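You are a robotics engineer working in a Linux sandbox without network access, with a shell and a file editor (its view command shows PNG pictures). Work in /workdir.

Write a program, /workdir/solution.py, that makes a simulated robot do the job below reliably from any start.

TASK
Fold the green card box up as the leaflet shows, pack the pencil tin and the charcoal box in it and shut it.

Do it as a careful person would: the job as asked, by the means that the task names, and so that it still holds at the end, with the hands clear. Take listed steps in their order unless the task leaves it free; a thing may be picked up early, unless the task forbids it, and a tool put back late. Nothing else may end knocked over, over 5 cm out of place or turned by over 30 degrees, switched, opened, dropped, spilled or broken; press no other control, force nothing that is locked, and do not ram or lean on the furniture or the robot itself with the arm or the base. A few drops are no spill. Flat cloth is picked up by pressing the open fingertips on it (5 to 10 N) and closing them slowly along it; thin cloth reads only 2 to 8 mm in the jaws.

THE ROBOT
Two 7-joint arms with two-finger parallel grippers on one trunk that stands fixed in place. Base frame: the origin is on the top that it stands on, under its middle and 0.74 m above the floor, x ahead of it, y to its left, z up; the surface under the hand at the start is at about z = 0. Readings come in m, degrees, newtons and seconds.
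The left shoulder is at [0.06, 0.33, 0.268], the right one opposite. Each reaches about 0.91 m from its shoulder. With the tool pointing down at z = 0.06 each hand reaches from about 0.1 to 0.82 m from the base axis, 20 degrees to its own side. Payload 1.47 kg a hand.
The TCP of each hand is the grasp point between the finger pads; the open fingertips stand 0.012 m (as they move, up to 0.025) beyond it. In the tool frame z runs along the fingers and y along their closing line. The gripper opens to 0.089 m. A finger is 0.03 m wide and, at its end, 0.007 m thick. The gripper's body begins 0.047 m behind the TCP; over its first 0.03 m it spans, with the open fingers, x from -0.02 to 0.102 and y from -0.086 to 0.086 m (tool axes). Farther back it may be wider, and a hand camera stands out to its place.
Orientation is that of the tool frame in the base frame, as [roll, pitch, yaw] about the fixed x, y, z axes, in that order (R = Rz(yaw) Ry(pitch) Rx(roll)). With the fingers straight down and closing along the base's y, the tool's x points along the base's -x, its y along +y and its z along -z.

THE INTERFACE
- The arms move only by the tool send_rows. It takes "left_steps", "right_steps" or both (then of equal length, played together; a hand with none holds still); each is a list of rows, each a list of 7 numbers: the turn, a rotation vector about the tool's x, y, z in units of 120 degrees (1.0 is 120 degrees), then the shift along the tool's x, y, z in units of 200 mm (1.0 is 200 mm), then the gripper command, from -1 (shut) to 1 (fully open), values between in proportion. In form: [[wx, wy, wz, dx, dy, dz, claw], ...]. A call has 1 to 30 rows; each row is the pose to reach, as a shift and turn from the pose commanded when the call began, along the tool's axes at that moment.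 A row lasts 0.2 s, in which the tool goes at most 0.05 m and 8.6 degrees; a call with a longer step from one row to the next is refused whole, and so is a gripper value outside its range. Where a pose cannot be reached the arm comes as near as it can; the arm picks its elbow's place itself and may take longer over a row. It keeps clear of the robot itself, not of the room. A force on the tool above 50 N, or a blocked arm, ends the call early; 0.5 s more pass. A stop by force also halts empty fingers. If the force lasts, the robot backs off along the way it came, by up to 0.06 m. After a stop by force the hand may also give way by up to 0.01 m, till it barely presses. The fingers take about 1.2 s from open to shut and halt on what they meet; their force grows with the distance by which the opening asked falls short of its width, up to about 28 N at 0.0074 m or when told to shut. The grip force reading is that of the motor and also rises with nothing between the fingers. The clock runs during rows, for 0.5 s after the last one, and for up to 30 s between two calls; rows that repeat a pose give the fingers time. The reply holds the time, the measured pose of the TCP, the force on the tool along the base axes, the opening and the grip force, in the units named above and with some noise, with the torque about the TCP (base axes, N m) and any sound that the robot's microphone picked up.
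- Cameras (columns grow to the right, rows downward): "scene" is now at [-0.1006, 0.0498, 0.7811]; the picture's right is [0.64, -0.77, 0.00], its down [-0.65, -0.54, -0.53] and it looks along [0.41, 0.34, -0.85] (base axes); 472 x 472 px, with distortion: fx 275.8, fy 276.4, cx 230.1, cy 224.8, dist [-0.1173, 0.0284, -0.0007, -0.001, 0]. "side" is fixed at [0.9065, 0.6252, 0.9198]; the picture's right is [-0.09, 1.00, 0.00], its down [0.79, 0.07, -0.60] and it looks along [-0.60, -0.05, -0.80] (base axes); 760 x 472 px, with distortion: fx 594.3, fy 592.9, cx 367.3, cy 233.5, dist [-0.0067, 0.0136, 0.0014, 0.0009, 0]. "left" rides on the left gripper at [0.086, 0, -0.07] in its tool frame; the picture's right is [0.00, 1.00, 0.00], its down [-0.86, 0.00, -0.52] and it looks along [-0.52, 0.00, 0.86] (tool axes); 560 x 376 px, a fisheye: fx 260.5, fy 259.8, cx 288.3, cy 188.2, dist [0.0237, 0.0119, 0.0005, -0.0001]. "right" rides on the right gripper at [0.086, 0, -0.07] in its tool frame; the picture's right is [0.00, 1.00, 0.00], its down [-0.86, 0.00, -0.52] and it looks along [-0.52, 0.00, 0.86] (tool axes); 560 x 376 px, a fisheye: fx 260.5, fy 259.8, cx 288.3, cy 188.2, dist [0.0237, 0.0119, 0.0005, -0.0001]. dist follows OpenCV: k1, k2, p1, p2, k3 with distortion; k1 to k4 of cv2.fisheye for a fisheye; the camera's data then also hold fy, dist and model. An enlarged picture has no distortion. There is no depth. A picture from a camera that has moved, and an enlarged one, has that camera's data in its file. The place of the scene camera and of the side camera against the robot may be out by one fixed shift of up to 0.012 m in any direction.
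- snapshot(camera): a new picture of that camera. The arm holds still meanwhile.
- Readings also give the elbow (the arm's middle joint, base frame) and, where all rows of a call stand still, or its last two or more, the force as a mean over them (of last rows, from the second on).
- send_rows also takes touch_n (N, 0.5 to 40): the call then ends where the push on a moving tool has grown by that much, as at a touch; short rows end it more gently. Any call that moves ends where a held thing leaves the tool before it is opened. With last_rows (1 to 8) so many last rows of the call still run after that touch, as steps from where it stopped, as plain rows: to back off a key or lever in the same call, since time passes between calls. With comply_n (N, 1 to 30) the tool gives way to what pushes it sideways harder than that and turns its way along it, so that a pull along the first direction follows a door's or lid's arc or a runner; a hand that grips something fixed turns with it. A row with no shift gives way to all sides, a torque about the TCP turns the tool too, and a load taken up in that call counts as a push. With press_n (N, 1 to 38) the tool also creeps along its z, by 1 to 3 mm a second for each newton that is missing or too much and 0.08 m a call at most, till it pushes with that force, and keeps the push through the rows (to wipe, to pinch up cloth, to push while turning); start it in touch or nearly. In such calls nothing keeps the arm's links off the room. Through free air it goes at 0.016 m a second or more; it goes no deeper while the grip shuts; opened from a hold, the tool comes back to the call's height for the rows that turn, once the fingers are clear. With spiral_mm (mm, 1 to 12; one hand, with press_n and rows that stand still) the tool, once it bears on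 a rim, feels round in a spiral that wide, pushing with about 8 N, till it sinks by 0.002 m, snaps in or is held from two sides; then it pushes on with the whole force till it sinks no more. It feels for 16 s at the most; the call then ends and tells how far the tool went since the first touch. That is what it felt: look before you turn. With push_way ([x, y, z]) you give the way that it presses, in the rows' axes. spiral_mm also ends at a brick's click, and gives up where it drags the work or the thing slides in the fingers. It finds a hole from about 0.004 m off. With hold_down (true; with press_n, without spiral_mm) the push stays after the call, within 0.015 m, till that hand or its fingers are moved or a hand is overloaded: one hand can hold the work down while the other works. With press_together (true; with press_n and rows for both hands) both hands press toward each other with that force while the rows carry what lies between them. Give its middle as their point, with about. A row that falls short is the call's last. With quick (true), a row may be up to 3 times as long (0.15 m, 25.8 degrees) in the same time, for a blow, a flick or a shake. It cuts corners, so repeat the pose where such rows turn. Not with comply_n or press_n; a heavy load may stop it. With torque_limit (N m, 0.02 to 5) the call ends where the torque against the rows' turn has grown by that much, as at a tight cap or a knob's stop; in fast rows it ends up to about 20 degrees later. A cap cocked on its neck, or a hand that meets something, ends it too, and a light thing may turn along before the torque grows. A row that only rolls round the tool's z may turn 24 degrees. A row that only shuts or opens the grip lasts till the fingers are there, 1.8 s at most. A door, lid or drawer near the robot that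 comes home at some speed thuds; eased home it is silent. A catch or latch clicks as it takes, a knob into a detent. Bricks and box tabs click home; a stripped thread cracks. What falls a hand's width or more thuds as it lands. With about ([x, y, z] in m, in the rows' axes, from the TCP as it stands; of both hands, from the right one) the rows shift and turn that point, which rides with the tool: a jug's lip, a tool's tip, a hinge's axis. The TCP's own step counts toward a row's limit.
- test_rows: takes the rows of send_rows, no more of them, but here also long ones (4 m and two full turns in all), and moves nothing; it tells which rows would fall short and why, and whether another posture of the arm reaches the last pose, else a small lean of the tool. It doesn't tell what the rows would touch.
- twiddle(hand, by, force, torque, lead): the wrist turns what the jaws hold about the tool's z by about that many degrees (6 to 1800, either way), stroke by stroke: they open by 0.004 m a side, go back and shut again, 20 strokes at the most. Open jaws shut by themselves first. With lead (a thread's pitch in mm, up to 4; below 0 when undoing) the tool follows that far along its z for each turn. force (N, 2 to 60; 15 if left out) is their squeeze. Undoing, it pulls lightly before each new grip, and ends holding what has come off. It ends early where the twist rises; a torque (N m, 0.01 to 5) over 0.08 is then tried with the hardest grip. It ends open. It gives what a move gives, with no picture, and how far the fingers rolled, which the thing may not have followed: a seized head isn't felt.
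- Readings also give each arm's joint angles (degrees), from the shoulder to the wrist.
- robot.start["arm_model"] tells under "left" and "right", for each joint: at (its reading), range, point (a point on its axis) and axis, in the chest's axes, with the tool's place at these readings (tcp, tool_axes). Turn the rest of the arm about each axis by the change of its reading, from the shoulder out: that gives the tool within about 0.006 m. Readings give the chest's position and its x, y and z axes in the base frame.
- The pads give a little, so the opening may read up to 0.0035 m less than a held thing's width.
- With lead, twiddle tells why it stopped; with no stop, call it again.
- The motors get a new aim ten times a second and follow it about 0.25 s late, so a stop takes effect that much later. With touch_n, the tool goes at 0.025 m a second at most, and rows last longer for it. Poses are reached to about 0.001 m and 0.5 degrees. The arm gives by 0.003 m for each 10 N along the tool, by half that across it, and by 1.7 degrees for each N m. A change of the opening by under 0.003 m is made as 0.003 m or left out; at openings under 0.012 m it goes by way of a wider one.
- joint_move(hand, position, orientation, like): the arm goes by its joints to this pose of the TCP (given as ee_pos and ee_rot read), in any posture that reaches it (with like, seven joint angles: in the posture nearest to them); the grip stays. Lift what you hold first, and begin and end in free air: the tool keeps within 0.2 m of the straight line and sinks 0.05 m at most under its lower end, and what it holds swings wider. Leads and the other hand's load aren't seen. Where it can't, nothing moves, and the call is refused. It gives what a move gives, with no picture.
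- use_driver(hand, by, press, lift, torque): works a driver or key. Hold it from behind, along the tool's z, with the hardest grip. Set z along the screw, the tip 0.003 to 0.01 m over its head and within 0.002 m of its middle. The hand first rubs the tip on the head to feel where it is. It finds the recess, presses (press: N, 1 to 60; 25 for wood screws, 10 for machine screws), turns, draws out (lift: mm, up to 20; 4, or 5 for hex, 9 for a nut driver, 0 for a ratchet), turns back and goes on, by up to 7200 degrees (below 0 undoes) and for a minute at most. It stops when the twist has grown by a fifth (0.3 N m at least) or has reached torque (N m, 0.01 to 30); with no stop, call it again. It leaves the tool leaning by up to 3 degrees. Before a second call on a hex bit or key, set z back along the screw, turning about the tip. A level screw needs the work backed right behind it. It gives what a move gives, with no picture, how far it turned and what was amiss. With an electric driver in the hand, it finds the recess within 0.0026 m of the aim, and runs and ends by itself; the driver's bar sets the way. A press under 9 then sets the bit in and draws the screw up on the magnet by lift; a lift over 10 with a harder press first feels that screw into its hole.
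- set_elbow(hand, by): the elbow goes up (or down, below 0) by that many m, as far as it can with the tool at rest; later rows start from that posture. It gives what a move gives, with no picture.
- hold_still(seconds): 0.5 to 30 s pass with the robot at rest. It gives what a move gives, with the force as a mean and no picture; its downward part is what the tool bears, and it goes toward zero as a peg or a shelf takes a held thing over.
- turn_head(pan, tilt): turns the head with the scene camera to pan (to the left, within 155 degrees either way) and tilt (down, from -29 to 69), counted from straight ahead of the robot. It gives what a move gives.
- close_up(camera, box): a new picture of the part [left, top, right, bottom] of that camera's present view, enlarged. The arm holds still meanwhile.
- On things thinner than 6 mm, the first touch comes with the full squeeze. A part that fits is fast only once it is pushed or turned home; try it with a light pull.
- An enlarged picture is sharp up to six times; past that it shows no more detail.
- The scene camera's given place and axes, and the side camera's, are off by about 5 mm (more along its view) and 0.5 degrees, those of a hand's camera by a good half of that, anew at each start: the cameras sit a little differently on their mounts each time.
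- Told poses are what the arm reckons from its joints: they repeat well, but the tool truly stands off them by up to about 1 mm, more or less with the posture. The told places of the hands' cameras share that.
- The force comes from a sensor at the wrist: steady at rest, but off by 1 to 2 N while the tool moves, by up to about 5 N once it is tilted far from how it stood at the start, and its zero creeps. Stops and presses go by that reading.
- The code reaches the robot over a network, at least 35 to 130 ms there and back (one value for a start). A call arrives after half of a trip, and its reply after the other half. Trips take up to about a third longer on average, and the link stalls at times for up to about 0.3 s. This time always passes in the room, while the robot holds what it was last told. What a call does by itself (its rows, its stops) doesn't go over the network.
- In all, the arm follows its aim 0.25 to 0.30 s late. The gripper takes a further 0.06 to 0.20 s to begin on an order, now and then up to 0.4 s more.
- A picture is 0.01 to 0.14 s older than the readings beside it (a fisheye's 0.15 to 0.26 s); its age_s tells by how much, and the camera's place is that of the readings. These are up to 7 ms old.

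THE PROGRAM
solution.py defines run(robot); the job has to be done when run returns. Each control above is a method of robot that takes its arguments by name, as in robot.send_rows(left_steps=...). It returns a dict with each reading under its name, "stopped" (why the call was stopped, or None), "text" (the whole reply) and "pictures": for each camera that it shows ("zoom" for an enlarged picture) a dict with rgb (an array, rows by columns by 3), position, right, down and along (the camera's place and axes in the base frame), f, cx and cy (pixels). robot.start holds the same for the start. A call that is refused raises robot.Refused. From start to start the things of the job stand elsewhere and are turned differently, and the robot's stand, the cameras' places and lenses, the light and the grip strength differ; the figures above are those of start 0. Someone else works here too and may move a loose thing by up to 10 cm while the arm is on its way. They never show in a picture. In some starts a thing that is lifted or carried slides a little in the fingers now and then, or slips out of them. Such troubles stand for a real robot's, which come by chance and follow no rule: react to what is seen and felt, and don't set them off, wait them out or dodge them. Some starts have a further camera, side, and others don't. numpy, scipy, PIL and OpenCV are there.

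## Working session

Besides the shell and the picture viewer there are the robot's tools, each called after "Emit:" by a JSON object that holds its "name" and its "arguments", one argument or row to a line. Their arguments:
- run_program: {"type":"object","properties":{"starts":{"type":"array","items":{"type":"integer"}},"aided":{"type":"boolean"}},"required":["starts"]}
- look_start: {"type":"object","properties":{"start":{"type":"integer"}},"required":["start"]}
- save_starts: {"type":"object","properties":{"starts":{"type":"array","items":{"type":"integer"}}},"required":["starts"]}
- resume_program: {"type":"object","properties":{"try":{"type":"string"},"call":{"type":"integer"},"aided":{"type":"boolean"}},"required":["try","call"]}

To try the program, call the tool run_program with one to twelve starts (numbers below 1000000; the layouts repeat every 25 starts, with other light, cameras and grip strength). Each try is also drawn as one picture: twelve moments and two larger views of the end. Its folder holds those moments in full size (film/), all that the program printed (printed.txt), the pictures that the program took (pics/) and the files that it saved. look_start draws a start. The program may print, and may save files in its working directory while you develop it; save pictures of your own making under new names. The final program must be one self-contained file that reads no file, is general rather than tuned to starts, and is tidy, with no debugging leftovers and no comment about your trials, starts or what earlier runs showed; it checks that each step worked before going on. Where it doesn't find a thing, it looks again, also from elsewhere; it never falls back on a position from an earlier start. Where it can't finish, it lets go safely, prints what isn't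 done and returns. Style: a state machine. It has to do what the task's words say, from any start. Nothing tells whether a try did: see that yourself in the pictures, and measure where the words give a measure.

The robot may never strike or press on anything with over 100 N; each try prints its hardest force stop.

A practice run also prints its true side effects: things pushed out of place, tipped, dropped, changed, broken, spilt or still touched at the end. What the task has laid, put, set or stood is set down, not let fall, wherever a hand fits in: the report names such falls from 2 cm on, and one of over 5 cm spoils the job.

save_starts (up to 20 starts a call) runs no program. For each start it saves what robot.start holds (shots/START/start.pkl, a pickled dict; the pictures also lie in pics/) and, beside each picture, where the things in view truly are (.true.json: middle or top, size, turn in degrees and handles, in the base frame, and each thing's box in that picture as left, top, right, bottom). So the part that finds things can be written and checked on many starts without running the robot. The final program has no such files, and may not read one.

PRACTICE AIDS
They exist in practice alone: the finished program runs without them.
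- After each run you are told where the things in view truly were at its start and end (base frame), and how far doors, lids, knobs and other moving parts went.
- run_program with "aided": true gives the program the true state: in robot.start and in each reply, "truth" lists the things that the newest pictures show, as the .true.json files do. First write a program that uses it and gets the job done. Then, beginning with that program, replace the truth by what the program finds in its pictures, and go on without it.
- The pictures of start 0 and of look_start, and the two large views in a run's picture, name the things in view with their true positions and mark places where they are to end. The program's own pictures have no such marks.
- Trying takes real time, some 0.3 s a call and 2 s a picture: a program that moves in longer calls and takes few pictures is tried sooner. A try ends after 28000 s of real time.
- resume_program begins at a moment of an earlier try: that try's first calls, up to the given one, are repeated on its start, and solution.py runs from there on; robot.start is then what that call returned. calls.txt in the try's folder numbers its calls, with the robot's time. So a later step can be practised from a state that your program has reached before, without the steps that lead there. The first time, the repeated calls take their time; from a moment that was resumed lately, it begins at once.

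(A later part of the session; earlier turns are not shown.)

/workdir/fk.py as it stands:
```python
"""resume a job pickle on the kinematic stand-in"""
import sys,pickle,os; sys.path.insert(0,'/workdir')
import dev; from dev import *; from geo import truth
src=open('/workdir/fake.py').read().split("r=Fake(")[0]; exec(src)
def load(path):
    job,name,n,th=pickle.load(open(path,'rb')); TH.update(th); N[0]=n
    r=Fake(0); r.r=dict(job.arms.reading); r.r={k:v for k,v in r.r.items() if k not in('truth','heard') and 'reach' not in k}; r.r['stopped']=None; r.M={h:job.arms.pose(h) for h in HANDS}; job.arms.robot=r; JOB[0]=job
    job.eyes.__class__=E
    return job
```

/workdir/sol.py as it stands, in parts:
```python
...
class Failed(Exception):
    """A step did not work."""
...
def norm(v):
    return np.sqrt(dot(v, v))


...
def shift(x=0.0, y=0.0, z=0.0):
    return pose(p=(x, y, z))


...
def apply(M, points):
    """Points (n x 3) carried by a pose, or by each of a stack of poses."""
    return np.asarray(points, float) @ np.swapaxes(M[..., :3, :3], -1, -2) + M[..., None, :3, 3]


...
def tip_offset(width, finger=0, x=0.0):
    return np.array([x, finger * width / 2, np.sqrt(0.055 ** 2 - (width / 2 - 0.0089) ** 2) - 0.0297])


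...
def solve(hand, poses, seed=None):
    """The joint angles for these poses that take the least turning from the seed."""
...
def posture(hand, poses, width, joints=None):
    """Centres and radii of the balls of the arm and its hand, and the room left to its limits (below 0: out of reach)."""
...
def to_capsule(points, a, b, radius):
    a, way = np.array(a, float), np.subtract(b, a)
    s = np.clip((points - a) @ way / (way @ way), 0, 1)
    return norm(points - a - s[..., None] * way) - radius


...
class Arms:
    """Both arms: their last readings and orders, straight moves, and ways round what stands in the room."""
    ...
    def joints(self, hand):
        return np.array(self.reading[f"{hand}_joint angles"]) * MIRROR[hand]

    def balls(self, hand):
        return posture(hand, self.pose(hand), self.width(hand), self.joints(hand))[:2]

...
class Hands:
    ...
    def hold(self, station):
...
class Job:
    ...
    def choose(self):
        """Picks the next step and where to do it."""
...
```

```bash
cd /workdir; grep -o "row [0-9]*: the arm would[^)]*" -rh runs/068_start*/ 2>/dev/null | sed 's/row [0-9]*//' | sort | uniq -c; cat > /tmp/t1.py <<'E'
from fk import *
def parts(a,h,M,q):
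    c,r,sl=posture(h,M,0,q); o=a.balls(OTHER[h])
    D=norm(c[:,None]-o[0][None])-r[:,None]-o[1][None]; i,j=np.unravel_index(D.argmin(),D.shape)
    col=[(to_capsule(c,*p)-r)[4:] for p in MAST+[COLUMN[OTHER[h]]]]
    print(h,q,'other %.0f (%d,%d)'%(D.min()*1000,i,j),[(round(x.min()*1000),int(x.argmin())+4) for x in col])
job=load('runs/068_start13/job_128.pkl'); a=job.arms; job.choose(); S=job.station
for z in(0.09,0.038,0.0):
    M=job.eyes.box()@shift(z=z)@S.poses[0][0]; parts(a,'right',M,solve('right',M))
for n,tipp in((114,(-144.5,112.5,177.6)),(123,(-159.1,110.5,187.8))):
    job=load(f'runs/068_start13/job_{n}.pkl'); a=job.arms; job.choose()
    _f=Arms.follow
    def f(self,h,path,w):
        q=self.joints(h)
        for M in path: q=solve(h,M,q); print(apply(np.linalg.inv(job.eyes.box())@M,[tip_offset(w)])[0]*1000,end=' '); parts(self,h,M,q)
        raise Failed('x')
    Arms.follow=f
    try: job.hands.hold(job.station)
    except Failed as e: print(e)
    Arms.follow=_f
E
python /tmp/t1.py | cut -c1-190
```

```text
      1 : the arm would 
      4 : the arm would me
right [ 87.332  31.721  -8.388 119.126   5.136 -17.302   2.556] other 18 (23,1) [(74, 7), (87, 11), (139, 11), (14, 25)]
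right [ 85.471  39.426  -6.228 117.301   5.518 -23.285   2.387] other 40 (14,1) [(71, 7), (56, 11), (102, 11), (14, 25)]
right [ 84.569  45.437  -5.206 115.038   5.575 -27.077   2.492] other 57 (13,1) [(68, 5), (42, 11), (81, 11), (14, 25)]
  115 t=267 send release<hold:983 r tip=[  6.2  43.2 110.3] F=[0. 0. 0.] w=0.0 el=48 LBE=-12 LFE=-12 LS=86 RBE=-20 RFE=-20 RS=89
[-44.466 -50.949 121.323] left [  4.761   2.776   9.594 128.786  -0.385  48.492  23.418] other 35 (17,15) [(253, 4), (360, 4), (395, 4), (539, 4)]
[-60.096 -29.73  128.786] left [  3.206  -0.838   8.28  131.626   0.62   49.234  20.796] other 21 (17,15) [(247, 4), (359, 4), (394, 4), (537, 4)]
[-73.983  -8.042 136.25 ] left [  1.808  -4.488   6.829 134.328   1.375  50.183  18.348] other 13 (17,15) [(242, 4), (358, 4), (392, 4), (537, 4)]
[-86.12   13.998 143.713] left [  0.526  -8.186   5.278 136.892   1.855  51.339  16.101] other 15 (17,15) [(238, 4), (358, 4), (390, 4), (537, 4)]
[-96.505  36.274 151.177] left [ -0.685 -11.944   3.672 139.317   2.051  52.703  14.071] other 24 (17,15) [(235, 4), (357, 4), (388, 4), (538, 4)]
[-111.476   57.377  159.944] left [ -2.277 -15.293   1.945 140.997   1.415  54.102  13.066] other 31 (17,18) [(233, 4), (357, 4), (387, 4), (539, 4)]
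[-124.526   78.981  168.712] left [ -3.891 -18.679   0.284 142.546   0.585  55.665  12.229] other 31 (17,18) [(230, 5), (358, 4), (386, 4), (541, 4)]
[-135.651  100.931  177.481] left [ -5.538 -22.106  -1.293 143.96   -0.402  57.398  11.539] other 12 (19,10) [(228, 5), (358, 4), (385, 4), (543, 4)]
[-152.271  119.934  178.194] left [ -7.845 -23.049  -2.869 144.503  -1.2    58.162  12.905] other -6 (19,10) [(230, 5), (360, 4), (386, 4), (546, 4)]
[-167.238  139.844  178.908] left [-10.205 -23.851  -4.435 144.891  -2.06   58.921  14.284] other -21 (19,10) [(232, 5), (353, 20), (387, 4), (536, 19)]
x
[-66.602 -27.938 222.047] left [  2.631  -7.543   7.719 122.659   1.187  64.846  18.527] other 72 (17,15) [(238, 4), (358, 4), (390, 4), (536, 4)]
[-81.784 -10.516 219.15 ] left [  1.333  -9.569   6.312 125.222   1.25   64.332  18.494] other 68 (17,15) [(236, 4), (357, 4), (389, 4), (537, 4)]
[-95.635   7.399 216.254] left [  0.045 -11.588   4.929 127.731   1.208  63.87   18.553] other 67 (17,15) [(235, 4), (357, 4), (388, 4), (537, 4)]
[-108.143   25.721  213.357] left [ -1.247 -13.621   3.576 130.192   1.065  63.469  18.698] other 66 (22,19) [(234, 4), (357, 4), (387, 4), (538, 4)]
[-125.18    48.846  206.097] left [ -3.124 -15.658   1.755 133.325   0.571  62.301  19.093] other 60 (22,19) [(233, 4), (358, 4), (387, 4), (540, 4)]
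[-139.965   72.613  198.838] left [ -5.013 -17.772   0.016 136.48    0.005  61.195  19.629] other 42 (19,10) [(232, 5), (358, 4), (387, 4), (541, 4)]
[-152.491   96.83   191.578] left [ -6.968 -19.916  -1.66  139.581  -0.691  60.16   20.278] other 16 (19,10) [(231, 5), (359, 4), (387, 4), (544, 4)]
[-162.767  121.303  184.318] left [ -9.006 -22.099  -3.268 142.63   -1.51   59.203  21.035] other -8 (19,10) [(232, 5), (361, 4), (387, 4), (547, 4)]
[-164.877  129.981  181.613] left [ -9.643 -22.887  -3.813 143.695  -1.759  59.045  21.082] other -16 (19,10) [(232, 5), (360, 20), (387, 4), (544, 19)]
[-166.725  138.63   178.908] left [-10.302 -23.679  -4.36  144.748  -2.034  58.892  21.134] other -23 (19,10) [(233, 5), (351, 20), (387, 4), (536, 19)]
x
```

```bash
cd /workdir && wc -l src/*.py && cat build.sh && cat src/10_geometry.py
```

```text
  207 src/10_geometry.py
  143 src/20_room.py
  255 src/30_plan.py
  204 src/40_arms.py
   51 src/50_shot.py
   70 src/55_eyes.py
  364 src/60_skills.py
  178 src/70_job.py
 1472 total
#!/bin/bash
cat /workdir/src/*.py > /workdir/sol.py
"""Folds the green card box, packs the pencil tin and the charcoal box in it and shuts it.

In each step one hand (STEADY) holds the card while the other (WORKING) folds it; which is which depends on their reach.
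The box's frame has its origin under the middle of the box's floor, y toward the lid, z up.
Lengths are in metres, angles in degrees, forces in newtons. Poses are 4 x 4 matrices.
"""
import itertools
import re

import cv2
import numpy as np
from scipy.sparse import coo_matrix
from scipy.sparse.csgraph import dijkstra
from scipy.spatial import cKDTree
from scipy.spatial.transform import Rotation


class Failed(Exception):
    """A step did not work."""


# ---------------------------------------------------------------------------------- geometry

def sin(angle):
    return np.sin(np.radians(angle))


def cos(angle):
    return np.cos(np.radians(angle))


def wrap(angle):
    return (angle + 180) % 360 - 180


def heading(v):
    return np.degrees(np.arctan2(v[..., 1], v[..., 0]))


def norm(v):
    return np.sqrt(dot(v, v))


def unit(v):
    return v / (norm(v)[..., None] + 1e-12)


def dot(a, b):
    return np.einsum("...i,...i->...", a, b)


def spin(vector):
    """The rotation (or rotations) by a rotation vector."""
    return Rotation.from_rotvec(vector, degrees=True).as_matrix()


def rx(angle):
    return spin([angle, 0, 0])


def ry(angle):
    return spin(np.multiply.outer(angle, [0, 1.0, 0]))


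def rz(angle):
    return spin(np.multiply.outer(angle, [0, 0, 1.0]))


def pose(R=np.eye(3), p=(0, 0, 0)):
    M = np.zeros(np.broadcast_shapes(np.shape(R)[:-2], np.shape(p)[:-1]) + (4, 4))
    M[..., :3, :3], M[..., :3, 3], M[..., 3, 3] = R, p, 1
    return M


def shift(x=0.0, y=0.0, z=0.0):
    return pose(p=(x, y, z))


def flat(place):
    """The pose of a place (x, y, yaw) on the table."""
    place = np.asarray(place, float)
    return pose(rz(place[..., 2]), place * [1, 1, 0])


def place_of(M):
    return np.array([M[0, 3], M[1, 3], heading(M[:3, 0])])


def about(R, point):
    return pose(R, point - R @ np.asarray(point, float))


def apply(M, points):
    """Points (n x 3) carried by a pose, or by each of a stack of poses."""
    return np.asarray(points, float) @ np.swapaxes(M[..., :3, :3], -1, -2) + M[..., None, :3, 3]


def coordinates(M, points):
    """The x, y and z of points (in any shape) carried by a pose."""
    return np.tensordot(M[:3, :3], points, (1, -1)) + M[:3, 3].reshape([3] + [1] * (np.ndim(points) - 1))


def turn_between(A, B):
    return Rotation.from_matrix(A[:3, :3].T @ B[:3, :3]).as_rotvec(degrees=True)


def gap(A, B):
    return norm(A[:3, 3] - B[:3, 3]), norm(turn_between(A, B))


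def between(A, B, s):
    return pose(A[:3, :3] @ spin(turn_between(A, B) * s), A[:3, 3] + (B[:3, 3] - A[:3, 3]) * s)


def rim(corners, spacing):
    """Points along a closed polygon, and the direction of its edge at each."""
    points, ways = [], []
    for a, b in zip(corners, np.roll(corners, -1, 0)):
        n = max(1, round(norm(b - a) / spacing))
        points += [a + (b - a) * (i + 0.5) / n for i in range(n)]
        ways += [unit(b - a)] * n
    return np.array(points), np.array(ways)


def rectangle(length, width, z=0.0):
    return np.array([[sx * length / 2, sy * width / 2, z] for sx, sy in ((1, 1), (-1, 1), (-1, -1), (1, -1))])


# ---------------------------------------------------------------------------------- the things

CARD = 0.003
WALL_TOP = 0.0527
FRONT_WALL_Y = -0.0782
ITEMS = {"pencil tin": (0.128, 0.044, 0.017), "charcoal box": (0.115, 0.038, 0.018)}
PACKED_Y = {"pencil tin": -0.023, "charcoal box": 0.04}
LEAFLET = np.array([[0.21, -0.0965, 0], [0.21, 0.038, 0.265], [-0.21, 0.038, 0.265], [-0.21, -0.0965, 0]])


def card_panels():
    """name: (parent, frame of its crease with x toward the free edge, outline), all as the blank lies flat."""
    def mirrored(half):
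        return half + [(-x, y) for x, y in reversed(half)]

    table = {
        "floor": (None, (0, 0, 0), mirrored([(86.5, -81.5), (86.5, 81.5)])),
        "front wall": ("floor", (0, -81.5, -90), mirrored([(88, -130.7), (88, -81.5)])),
        "wall top": ("front wall", (0, -130.7, -90), mirrored([(83, -137.3), (83, -130.7)])),
        "inner wall": ("wall top", (0, -137.3, -90),
                       mirrored([(31, -184), (31, -187), (64, -187), (64, -184), (80.5, -184), (83, -137.3)])),
        "back wall": ("floor", (0, 81.5, 90), mirrored([(86.5, 81.5), (86.5, 130.9)])),
        "lid": ("back wall", (0, 130.9, 90), mirrored([(82, 130.9), (82, 283.7)])),
        "flap": ("lid", (0, 283.7, 90), mirrored([(77, 283.7), (65, 324)])),
    }
    for side, s in (("right", 1), ("left", -1)):
        for name, parent, (x, y, way), outline in (
                ("side", "floor", (86.5, 20, 0), [(86.5, -78.5), (136, -78.5), (136, 78.5), (86.5, 78.5)]),
                ("front ear", f"{side} side", (112, -78.2, -90),
                 [(90.5, -78.2), (90.5, -137), (123.5, -137), (134, -118), (134, -78.2)]),
                ("back ear", f"{side} side", (112, 78.2, 90),
                 [(134, 78.2), (134, 117.5), (123.5, 135), (90.5, 135), (90.5, 78.2)]),
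                ("wing", "lid", (82, 235, 0),
                 [(82, 136), (105, 146), (118, 162), (123.5, 180), (123.5, 260), (110, 275), (82, 277)])):
            table[f"{side} {name}"] = (parent, (s * x, y, 90 + s * (way - 90)), [(s * u, v) for u, v in outline[::s]])
    return {name: (parent, flat((x / 1000, y / 1000, way)), np.array([(u, v, 0) for u, v in outline]) / 1000)
            for name, (parent, (x, y, way), outline) in table.items()}


PANELS = card_panels()


def panel_poses(angles):
    """Where each panel is in the box's frame when the creases stand at these angles."""
    poses = {None: np.eye(4)}
    for name, (parent, crease, _) in PANELS.items():
        hinge = crease @ shift(z=CARD / 2)
        poses[name] = poses[parent] @ hinge @ pose(ry(-angles.get(name, 0))) @ np.linalg.inv(hinge)
    return poses


def card_points(angles, spacing=0.02):
    """Points on the edges of all panels and across them."""
    poses, out = panel_poses(angles), []
    for name, (_, _, outline) in PANELS.items():
        edge = np.vstack([outline, rim(outline, spacing)[0]])
        out.append(apply(poses[name], np.vstack([edge, (edge + outline.mean(0)) / 2, outline.mean(0)])))
    return np.vstack(out)


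# ---------------------------------------------------------------------------------- the hand

def down(camera):
    """Fingers straight down, the hand's camera toward this heading."""
    return rz(camera) @ rx(180)


def leaning(way, tilt, camera=0):
    """Fingers tilted to point toward the heading way; camera 0 is on top, 180 underneath."""
    return rz(way) @ ry(-tilt) @ down(camera)


def tip(R, point, width=0.0, finger=0, x=0.0):
    """The hand's pose with its fingertips' middle (or the pad's end of finger +1 or -1) at the point."""
    return pose(R, np.asarray(point, float) - R @ tip_offset(width, finger, x))


def tip_offset(width, finger=0, x=0.0):
    return np.array([x, finger * width / 2, np.sqrt(0.055 ** 2 - (width / 2 - 0.0089) ** 2) - 0.0297])
```

```bash
cd /workdir && cat src/20_room.py
```

```text
# ---------------------------------------------------------------------------------- arms and room

SHOULDER = {"left": np.array([0.06, 0.33, 0.268]), "right": np.array([0.06, -0.33, 0.268])}
HANDS = ("left", "right")
OTHER = {"left": "right", "right": "left"}
UP = np.array([0.0, 0.0, 1.0])
MAST = [((0, 0, 0.1), (-0.13, 0, 0.75), 0.03), ((-0.06, 0, 0.09), (0.05, 0, 0.11), 0.04), ((0, 0, 0), (0, 0, 0.05), 0.055)]
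COLUMN = {hand: (SHOULDER[hand] * [1, 1, 0], SHOULDER[hand], 0.068) for hand in HANDS}
TRAVEL_Z = 0.33

# The right arm: each joint's offset (across, along) from the one before, and balls (link, x, y, z, radius)
# that cover its links. The left arm is its mirror image.
JOINT_OFFSETS = ((0, 0), (0, 0), (0, 0), (0.0525, 0.293), (-0.0775, 0.3425), (0, 0), (-0.076, 0.2467))
JOINT_LIMITS = np.array([[-160, -110, -100, 0, -80, -60, -160], [160, 112, 100, 190, 80, 150, 160]])
MIRROR = {"right": np.ones(7), "left": np.array([-1, 1, -1, 1, -1, 1, -1])}
LINK_BALLS = np.array([
    (0, 0, 0, 0, 70), (0, 0, 76, 0, 61), (1, 0, 64, 100, 68), (1, 0, 0, 100, 55), (1, 7, 15, 182, 65), (2, 34, 14, 288, 72),
    (3, -34, -33, 50, 60), (3, -82, 6, 121, 56), (4, 10, 6, -158, 42), (4, 0, -25, -80, 38), (4, 6, -45, 9, 36),
    (4, 9, 23, 3, 34), (5, -48, 8, 8, 37), (5, -76, 0, -4, 41), (5, -76, 0, 49, 42)]) / [1, 1000, 1000, 1000, 1000]
UPPER_BALLS, LOWER_BALLS, ARM_BALLS = 4, 9, len(LINK_BALLS)


def hand_balls(width):
    """Balls (x, y, z, radius) in the tool's frame that cover the hand."""
    balls = [(0.086, 0, -0.08, 0.025), (0.055, 0, -0.11, 0.016), (-0.04, 0, -0.1, 0.026)]
    for s in (1, -1):
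        balls += [(0, s * 0.015, -0.135, 0.04), (0, s * 0.022, -0.08, 0.034), (0, s * (0.035 + 0.4 * width), -0.052, 0.018),
                  (0, s * (width / 2 + 0.002), -0.02, 0.015), (0, s * width / 2, 0.008, 0.015)]
    return np.array(balls)


def links(hand, joints):
    """For each link, its x, y and z axes and a point on its joint's axis (the TCP for the last)."""
    (x, y, z), point, frames = np.eye(3), SHOULDER[hand], np.zeros(joints.shape + (4, 3))
    angles = (joints + [0, 0, 0, 0, 0, 0, 180])[..., None]
    for k, (across, along) in enumerate(JOINT_OFFSETS):
        c, s, point = cos(angles[..., k, :]), sin(angles[..., k, :]), point + across * x + along * z
        x, y, z = (c * x - s * z, y, c * z + s * x) if k % 2 else (c * x + s * y, c * y - s * x, z)
        for row, vector in enumerate((x, y, z, point)):
            frames[..., k, row, :] = vector
    return frames


def elbow_up(hand, poses):
    """The joint angles with the whole arm in one upright plane; exact unless the fingers lean out of it."""
    upper, fore, x, z = np.hypot(*JOINT_OFFSETS[3]), np.hypot(*JOINT_OFFSETS[4]), poses[..., :3, 0], poses[..., :3, 2]
    root = poses[..., :3, 3] - JOINT_OFFSETS[6][1] * z - SHOULDER[hand]
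    outward = unit(root * [1, 1, 0])
    lean = np.degrees(np.arctan2(dot(z, outward), -z[..., 2]))
    far, high = dot(root, outward) + JOINT_OFFSETS[6][0] * cos(lean), root[..., 2] + JOINT_OFFSETS[6][0] * sin(lean)
    span = np.clip(np.hypot(far, high), 0.06, 0.648)
    pitch = np.degrees(np.arctan2(far, high) - np.arccos((span ** 2 + upper ** 2 - fore ** 2) / (2 * span * upper))) - 10.16
    bend = np.degrees(np.arccos((span ** 2 - upper ** 2 - fore ** 2) / (2 * fore * upper))) + 22.91
    offset = unit(np.cross(z, np.cross(UP, outward)))
    roll = np.degrees(np.arctan2(dot(np.cross(offset, x), z), dot(offset, x)))
    return np.stack([heading(outward), pitch, 0 * pitch, bend, 0 * pitch, 180 - lean - pitch - bend, roll], -1)


def solve(hand, poses, seed=None):
    """The joint angles for these poses that take the least turning from the seed."""
    seed = elbow_up(hand, poses) if seed is None else seed
    joints, goals = np.array(seed).reshape(-1, 7), np.swapaxes(poses, -1, -2).reshape(-1, 4, 4)[..., :3]
    rows = np.nonzero(joints[:, 3] > 30)[0]
    for _ in range(7):
        frames = links(hand, joints[rows])
        error = np.hstack([goals[rows, 3] - frames[:, 6, 3], 0.125 * np.cross(frames[:, 6, :3], goals[rows, :3]).sum(1)])
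        rows, frames, error = (part[norm(error) > 0.001] for part in (rows, frames, error))
        if not len(rows):
            break
        axes = frames[:, range(7), [2, 1, 2, 1, 2, 1, 2]]
        J = np.concatenate([np.cross(axes, frames[:, 6:, 3] - frames[:, :, 3]), 0.25 * axes], -1)
        step = np.degrees(J @ np.linalg.solve(np.swapaxes(J, 1, 2) @ J + 2e-4 * np.eye(6), error[..., None]))[..., 0]
        joints[rows] += step * np.minimum(1, 25 / norm(step))[:, None]
    return joints.reshape(seed.shape)


def posture(hand, poses, width, joints=None):
    """Centres and radii of the balls of the arm and its hand, and the room left to its limits (below 0: out of reach)."""
    joints = solve(hand, poses) if joints is None else joints
    frames, tool = links(hand, joints), hand_balls(width)
    local = np.c_[LINK_BALLS[:, 1:4] * [1, MIRROR[hand][0], 1], np.ones(ARM_BALLS)]
    centres = (local[:, None] @ frames[..., LINK_BALLS[:, 0].astype(int), :, :])[..., 0, :]
    span, miss = norm(frames[..., 4, 3, :] - SHOULDER[hand]), norm(frames[..., 6, 3, :] - poses[..., :3, 3])
    slack = np.minimum.reduce([0.641 - span, span - 0.135, 0.1 - 20 * miss,
                               0.002 * np.minimum(joints - JOINT_LIMITS[0], JOINT_LIMITS[1] - joints).min(-1)])
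    return np.concatenate([centres, apply(poses, tool[:, :3])], -2), np.r_[LINK_BALLS[:, 4], tool[:, 3]], slack


def some(balls, start, stop=None):
    return balls[0][..., start:stop, :], balls[1][start:stop]


def to_capsule(points, a, b, radius):
    a, way = np.array(a, float), np.subtract(b, a)
    s = np.clip((points - a) @ way / (way @ way), 0, 1)
    return norm(points - a - s[..., None] * way) - radius


def apart(balls, others):
    """The least distance between two sets of balls."""
    (a, ra), (b, rb) = balls[:2], others[:2]
    squares = dot(a, a)[..., :, None] + dot(b, b)[..., None, :] - 2 * a @ np.swapaxes(b, -1, -2)
    return (np.sqrt(abs(squares)) - ra[:, None] - rb).min((-1, -2))


class Room:
    """What is known to be table (a pose on its near edge with y across it, its extent and depth), and the leaflet."""

    def __init__(self, table, ends, depth, leaflet):
        self.table, self.ends, self.depth, self.leaflet = np.linalg.inv(table), ends, depth, leaflet

    def on_table(self, points):
        """How far inside the table's edges the points lie."""
        x, y, _ = coordinates(self.table, points)
        return np.minimum(np.minimum(x - self.ends[0], self.ends[1] - x), np.minimum(y, self.depth - y))

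    def to_leaflet(self, points):
        x, y, z = coordinates(np.linalg.inv(self.leaflet), points)
        profile = np.maximum(np.maximum(-0.892 * (y + 0.0965) + 0.452 * z, 0.977 * (y - 0.0965) + 0.215 * z), z - 0.265)
        beside = abs(x) - 0.21
        return np.where((profile > 0) & (beside > 0), np.hypot(profile, beside), np.maximum(profile, beside))

    def to_furniture(self, points):
        """The distance to the leaflet, or to where a wall may stand behind or beside the table."""
        x, y, _ = coordinates(self.table, points)
        walls = np.minimum(np.minimum(x - self.ends[0], self.ends[1] - x) + 0.2, self.depth - y)
        return np.minimum(walls, self.to_leaflet(points))

    @staticmethod
    def to_robot(points, hands=HANDS):
        """The distance to the mast and to these arms' columns."""
        return np.minimum.reduce([to_capsule(points, *part) for part in MAST + [COLUMN[hand] for hand in hands]])

    def fit(self, hand, poses, width, joints=None):
        """The arm's balls at these poses, and the least room left to its limits, to itself and to the fixed things."""
        *balls, slack = posture(hand, poses, width, joints)
        centres, radii = some(balls, LOWER_BALLS)
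        clear = (np.minimum(self.to_furniture(centres), self.to_robot(centres)) - radii).min(-1)
        elbow = (self.to_robot(balls[0][..., UPPER_BALLS:LOWER_BALLS, :], []) - balls[1][UPPER_BALLS:LOWER_BALLS]).min(-1)
        return *balls, np.minimum.reduce([slack, clear, elbow, apart((centres, radii), some(balls, 0, UPPER_BALLS)) + 0.005])
```

```bash
cd /workdir && cat src/30_plan.py
```

```text
# ---------------------------------------------------------------------------------- where to work

STEADY, WORKING = 0, 1
HOLD_TILT = 47
ENOUGH, AMPLE = 0.012, 0.024
MOVE_COST = 0.15
SIGN = {"right": 1, "left": -1}
TRAY = {"front wall": 89.5, "wall top": 86.5, "inner wall": 93,
        **{f"{side} {part}": 89 for side in SIGN for part in ("side", "front ear")}}
OPEN = {"back wall": 45, "lid": 17}
SHUT = {"back wall": 89, "lid": 93, "flap": 87}


class Need:
    """Fingertip points (x, y, z and maybe a tilt about x, in the box's frame) that a hand must reach,
    turned in one of these ways."""

    def __init__(self, role, width, turns, *points, offset=np.eye(4)):
        self.role, self.width, self.turns, self.points = role, width, turns, np.array([p[:3] for p in points])
        self.poses = np.array([[tip(rx(sum(p[3:])) @ R, p[:3], width) @ offset for p in points] for R in turns])


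class Stage:
    """The room that a piece of work takes: the creases that it sets, points that must lie on the table,
    and the hands' needs, that of a steady hand first."""

    def __init__(self, result, firm, *needs):
        self.result, self.needs = result, needs
        self.firm = np.vstack([rectangle(0.16, 0.16), np.reshape(firm, (-1, 3))])


def upright(*cameras):
    return [down(camera) for camera in cameras]


def holding(y, way, leans, lead=0.0):
    """The lower edge of the shut fingertips on the card at y. The hand leans about a point that lies lead behind them."""
    y, z = y - lead * sin(HOLD_TILT) * sin(way), lead * cos(HOLD_TILT)
    return Need(STEADY, 0, [leaning(way + lean, HOLD_TILT) for lean in leans], (0, y, z), (0, y, z + 0.08), offset=shift(x=0.015, z=lead))


def lid_finger(tilt):
    return [leaning(way, tilt, camera) for way in (-90, -100, -80, -110, -70) for camera in (90, -90)]


def work_stages():
    """name: the ways in which that step can be done."""
    straight, wide = (0, 8, -8, 16, -16), (0, 15, -15, 30, -30, 45, -45)
    between_ears = holding(0.064, -90, straight, 0.03)
    stages = {
        "front wall": [Stage(TRAY, [(0, -0.205, 0)], between_ears,
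                             Need(WORKING, 0.045, upright(0, 180), (0, -0.176, 0), (0, -0.07, 0.005),
                                  (0, -0.158, 0.068, 38), (0, -0.06, 0.043, 38)))],
        "flap": [Stage({"flap": 58}, [(0, 0.34, 0)], holding(0.19, 90, wide + (60, -60, 75, -75, 90, -90)),
                       Need(WORKING, 0.03, upright(0, 180), (0, 0.321, 0, -5), (0, 0.25, 0.03, -16), (0, 0.28, 0.09, -16)))],
        "back wall": [Stage(OPEN, [],
                            Need(STEADY, 0.035, upright(0, 180), (0, FRONT_WALL_Y, 0.03), (0, FRONT_WALL_Y, 0.03, 12)),
                            Need(WORKING, 0, lid_finger(50), (0, 0.35, 0.015), (0, 0.165, 0.135), (0, 0.085, 0.04)))],
        "lid": [Stage(SHUT, [], Need(STEADY, 0, [leaning(90, 25, 180)], (0, -0.13, 0.04), (0, -0.08, 0.055, -15)),
                      Need(WORKING, 0, lid_finger(45), (0, 0.22, 0.08), (0, 0.08, 0.125), (0, 0.015, 0.06)))],
    }
    for name, y in PACKED_Y.items():
        stages[name] = [Stage({}, [], Need(WORKING, 0.06, upright(0, 180), (0, y, 0.008), (0, y, 0.09)))]
    for side, s in SIGN.items():
        leans = np.array([0, 10, -10, 20, 30, 40, 50, 60]) * s
        stages[f"{side} side"] = [
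            Stage({f"{side} side": 87}, [(s * 0.155, end * 0.02, 0)], holding(end * 0.058, end * -90, end * leans),
                  Need(WORKING, 0.06, upright(end * -90), (s * 0.118, end * 0.02, 0), (s * 0.02, end * -0.035, 0.02)))
            for end in (1, -1)]
        stages[f"{side} wing"] = [
            Stage({f"{side} wing": 92}, [(s * 0.14, y, 0), (0, 0.28, 0)], holding(y + end * 0.027, end * -90, end * leans[:n]),
                  Need(WORKING, 0.04, upright(end * -90), (s * 0.116, y, 0), (s * 0.03, y - end * 0.05, 0.015)))
            for end, y, n in ((1, 0.235, 8), (-1, 0.205, 4))]
        for ear, end, holds in (("back", 1, [holding(0.262, -90, wide), holding(-0.058, 90, straight)]),
                                ("front", -1, [between_ears])):
            sweep = Need(WORKING, 0, upright(0, 180, -90),
                         (s * 0.115, end * 0.12, 0.01), (s * 0.05, end * 0.055, 0.01), (s * 0.125, end * 0.05, 0.035))
            stages[f"{side} {ear} ear"] = [Stage({f"{side} {ear} ear": 92}, hold.points[0] * [1, 1.1, 0], hold, sweep) for hold in holds]
    return stages


STAGES = work_stages()


def wall_grips(angles):
    """The poses (in the box's frame) at which a hand can take the box by a wall that stands."""
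    grips = []
    if angles["inner wall"] > 80:
        grips += [tip(R, (x, FRONT_WALL_Y, 0.03)) for x in (0, 0.03, -0.03) for R in upright(0, 180)]
    for side, s in SIGN.items():
        if angles[f"{side} side"] > 75 and angles["back wall"] < 20:
            grips += [tip(R, (s * 0.0865, y, 0.03)) for y in (0, 0.04, -0.04) for R in upright(-90, 90)]
    return np.array(grips)


def in_parts(function, places, size=2000):
    return np.concatenate([function(places[i:i + size]) for i in range(0, max(len(places), 1), size)])


def card_room(room, card, firm, places):
    """The room that the card has toward the furniture and the table's edge, and what stands up toward the robot."""
    B = flat(places)
    return np.minimum.reduce([room.to_furniture(apply(B, card)).min(-1) - 0.003, room.on_table(apply(B, firm)).min(-1) + 0.005,
                              room.to_robot(apply(B, card[card[:, 2] > 0.015])).min(-1, initial=1) + 0.005])


def rate(room, stage, card, hands, places):
    """For each place, the room (up to AMPLE) that a stage has there, then the best turn for each of its needs."""
    B, rating = flat(places), np.zeros((len(places), 1 + len(stage.needs)))
    score = rating[:, 0]
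    score[:] = np.minimum(card_room(room, card, stage.firm, places), AMPLE)
    steady = np.zeros((len(places), len(hand_balls(0)) + ARM_BALLS, 3))
    for k, need in enumerate(stage.needs):
        best = np.full(len(places), -1.0)
        in_reach = norm(apply(B, need.points) - SHOULDER[hands[need.role]] * [1, 1, 0]).max(-1) < (0.75 if need.turns[0][2, 2] < -0.99 else 0.88)
        for j, poses in enumerate(need.poses):
            rows = np.nonzero((score > 0) & (best < score) & in_reach)[0]
            centres, radii, free = room.fit(hands[need.role], B[rows, None] @ poses, need.width)
            free = np.minimum(free.min(-1), score[rows])
            if k:
                mine, other = (centres[free > 0], radii), (steady[rows[free > 0], None], radii)
                free[free > 0] = np.minimum.reduce([free[free > 0], apart(some(mine, 0, ARM_BALLS), other).min(-1),
                                                    apart(some(mine, ARM_BALLS), some(other, 0, ARM_BALLS)).min(-1)])
            better = free > best[rows]
            best[rows[better]], rating[rows[better], 1 + k] = free[better], j
            if need.role == STEADY:
                steady[rows[better]] = centres[better, 0]
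        score[:] = best
    return rating


def grip_room(room, grips, places):
    """The room that the best grip of either hand has at each place."""
    B, best = flat(places), np.full(len(places), -1.0)
    for hand, grip in itertools.product(HANDS, grips):
        rows = np.nonzero((best < AMPLE) & (norm(places[:, :2] - SHOULDER[hand][:2]) < 0.82))[0]
        best[rows] = np.maximum(best[rows], room.fit(hand, B[rows] @ grip, 0.035)[2])
    return best


def near_item(name, places, points, radii=0.0):
    """How near these points or balls come to a loose thing at each of its places."""
    def nearest(part):
        outside = abs(apply(np.linalg.inv(flat(part)), points)) - np.array(ITEMS[name]) * [0.5, 0.5, 1]
        return (norm(np.maximum(outside, 0)) - radii).min(-1)

    return in_parts(nearest, places, 200)


def near_items(card, items, places):
    """How near the card, at each of its places, comes to the loose things (name: place)."""
    nearest = np.ones(len(places))
    for name, place in items.items():
        x, y, _ = coordinates(np.linalg.inv(flat(place)), apply(flat(places), card))
        nearest = np.minimum(nearest, np.maximum(abs(x) - ITEMS[name][0] / 2, abs(y) - ITEMS[name][1] / 2).min(-1))
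    return nearest


class Map:
    """The places that the box can be slid to from where it is, each with the cost of the way there."""

    def __init__(self, room, angles, items, start, reach, turn):
        grips, card = wall_grips(angles), card_points(angles, 0.05)
        step = np.array([0.02, 0.02, 7.5]) if len(grips) else np.array([0.01, 0.01, 7.5])
        half = np.round([reach, reach, turn if len(grips) else 0] / step).astype(int)
        cells = np.argwhere(np.ones(2 * half + 1))
        places = start + (cells - half) * step
        inside = (room.on_table(places * [1, 1, 0]) > 0.03) & (room.to_leaflet(places * [1, 1, 0]) > 0.07)
        cells, places = cells[inside], places[inside]
        free = in_parts(lambda part: card_room(room, card, rectangle(0.15, 0.15), part), places)
        origin = np.argmin(norm((places - start) / step))
        least = min(0, free[origin] - 0.002)
        if len(grips):
            free[free > least] = np.minimum(free[free > least], in_parts(lambda part: grip_room(room, grips, part), places[free > least]))
        keep = (free > least) | (np.arange(len(free)) == origin)
        cells, self.places, free, origin = cells[keep], places[keep], free[keep], keep[:origin].sum()
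        blocked = in_parts(lambda part: near_items(card, items, part), self.places) < 0.02
        toll = 1 + 3 * np.clip(1 - free / AMPLE, 0, 3) + 2 * blocked
        a, b = cKDTree(cells).query_pairs(1.8, output_type="ndarray").T
        lengths = norm((self.places[a] - self.places[b]) * [1, 1, 0.002]) * (toll[a] + toll[b]) / 2
        graph = coo_matrix((lengths, (a, b)), (len(cells), len(cells)))
        self.cost, self.previous = dijkstra(graph, directed=False, indices=origin, return_predecessors=True)
        self.cost += MOVE_COST * blocked
        self.step = step * (half > 0)

    def route(self, node):
        nodes = [node]
        while self.previous[nodes[-1]] >= 0:
            nodes.append(self.previous[nodes[-1]])
        return self.places[nodes[::-1]]


class Station:
    """A step's stage at the best of some places, with its hands (steady, working) and how each is turned."""

    def __init__(self, room, angles, name, stage, hands, places):
        self.name, self.stage, self.hands = name, stage, hands
        self.card = np.vstack([card_points(angles, 0.05), card_points({**angles, **stage.result}, 0.05)])
        rating = in_parts(lambda part: rate(room, stage, self.card, hands, part), places)
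        self.rooms, best = rating[:, 0], np.argmax(rating[:, 0])
        self.place, self.room, self.route = places[best], rating[best, 0], places[best, None]
        self.turns = [need.turns[int(j)] for need, j in zip(stage.needs, rating[best, 1:])]
        self.poses = [need.poses[int(j)] for need, j in zip(stage.needs, rating[best, 1:])]

    def room_for(self, name, places):
        """How far a loose thing at these places is from the box on its route, and from the hands at their work."""
        card = apply(flat(np.vstack([self.route[:-1:3], self.place])), self.card).reshape(-1, 3)
        nearest = near_item(name, places, card)
        for need, poses in zip(self.stage.needs, self.poses):
            balls = hand_balls(need.width)
            centres = apply(flat(self.place) @ poses, balls[:, :3]).reshape(-1, 3)
            nearest = np.minimum(nearest, near_item(name, places, centres, np.tile(balls[:, 3], len(poses))))
        return nearest


def stations(room, angles, names, places):
    return [Station(room, angles, name, stage, (OTHER[hand], hand), places)
            for name in names for stage in STAGES[name] for hand in HANDS]


def cramped(room):
    """What too little room is worth, as a way to slide the box."""
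    return np.where(room > 0, 10 * (AMPLE - room) + 80 * np.maximum(ENOUGH - room, 0), np.inf)


def find_station(room, angles, items, place, names, later):
    """A station for one of these steps that has room, takes little moving of the box and suits the later steps too."""
    here = stations(room, angles, names, place[None])
    best = max(here, key=lambda station: station.room)
    if best.room >= ENOUGH:
        return best
    for reach, turn in ((0.16, 45), (0.3, 75), (1.1, 195)):
        area = Map(room, angles, items, place, reach, turn)
        found = stations(room, angles, names, area.places)
        costs = np.array([area.cost + cramped(station.rooms) for station in found])
        if costs.min() < 2 * reach + 0.1:
            break
    if MOVE_COST + costs.min() >= cramped(best.room):
        if best.room <= 0:
            raise Failed(f"found no place with room for the {names[0]}")
        return best
    cost = costs.min(0)
    nodes = np.nonzero(cost < cost.min() + 3 * MOVE_COST)[0]
    for name in (names[1:] and names) + later[:3]:
        if len(nodes):
            nodes = nodes[np.max([other.rooms for other in stations(room, angles, [name], area.places[nodes])], 0) > ENOUGH + 0.004]
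            cost[nodes] -= MOVE_COST
    node = np.argmin(cost)
    best, route = found[np.argmin(costs[:, node])], area.route(node)
    around = np.array(list(itertools.product((0, -0.3, 0.3), repeat=3))) * area.step
    best = Station(room, angles, best.name, best.stage, best.hands, route[-1] + around)
    best.route = np.vstack([route, best.place])
    return best
```

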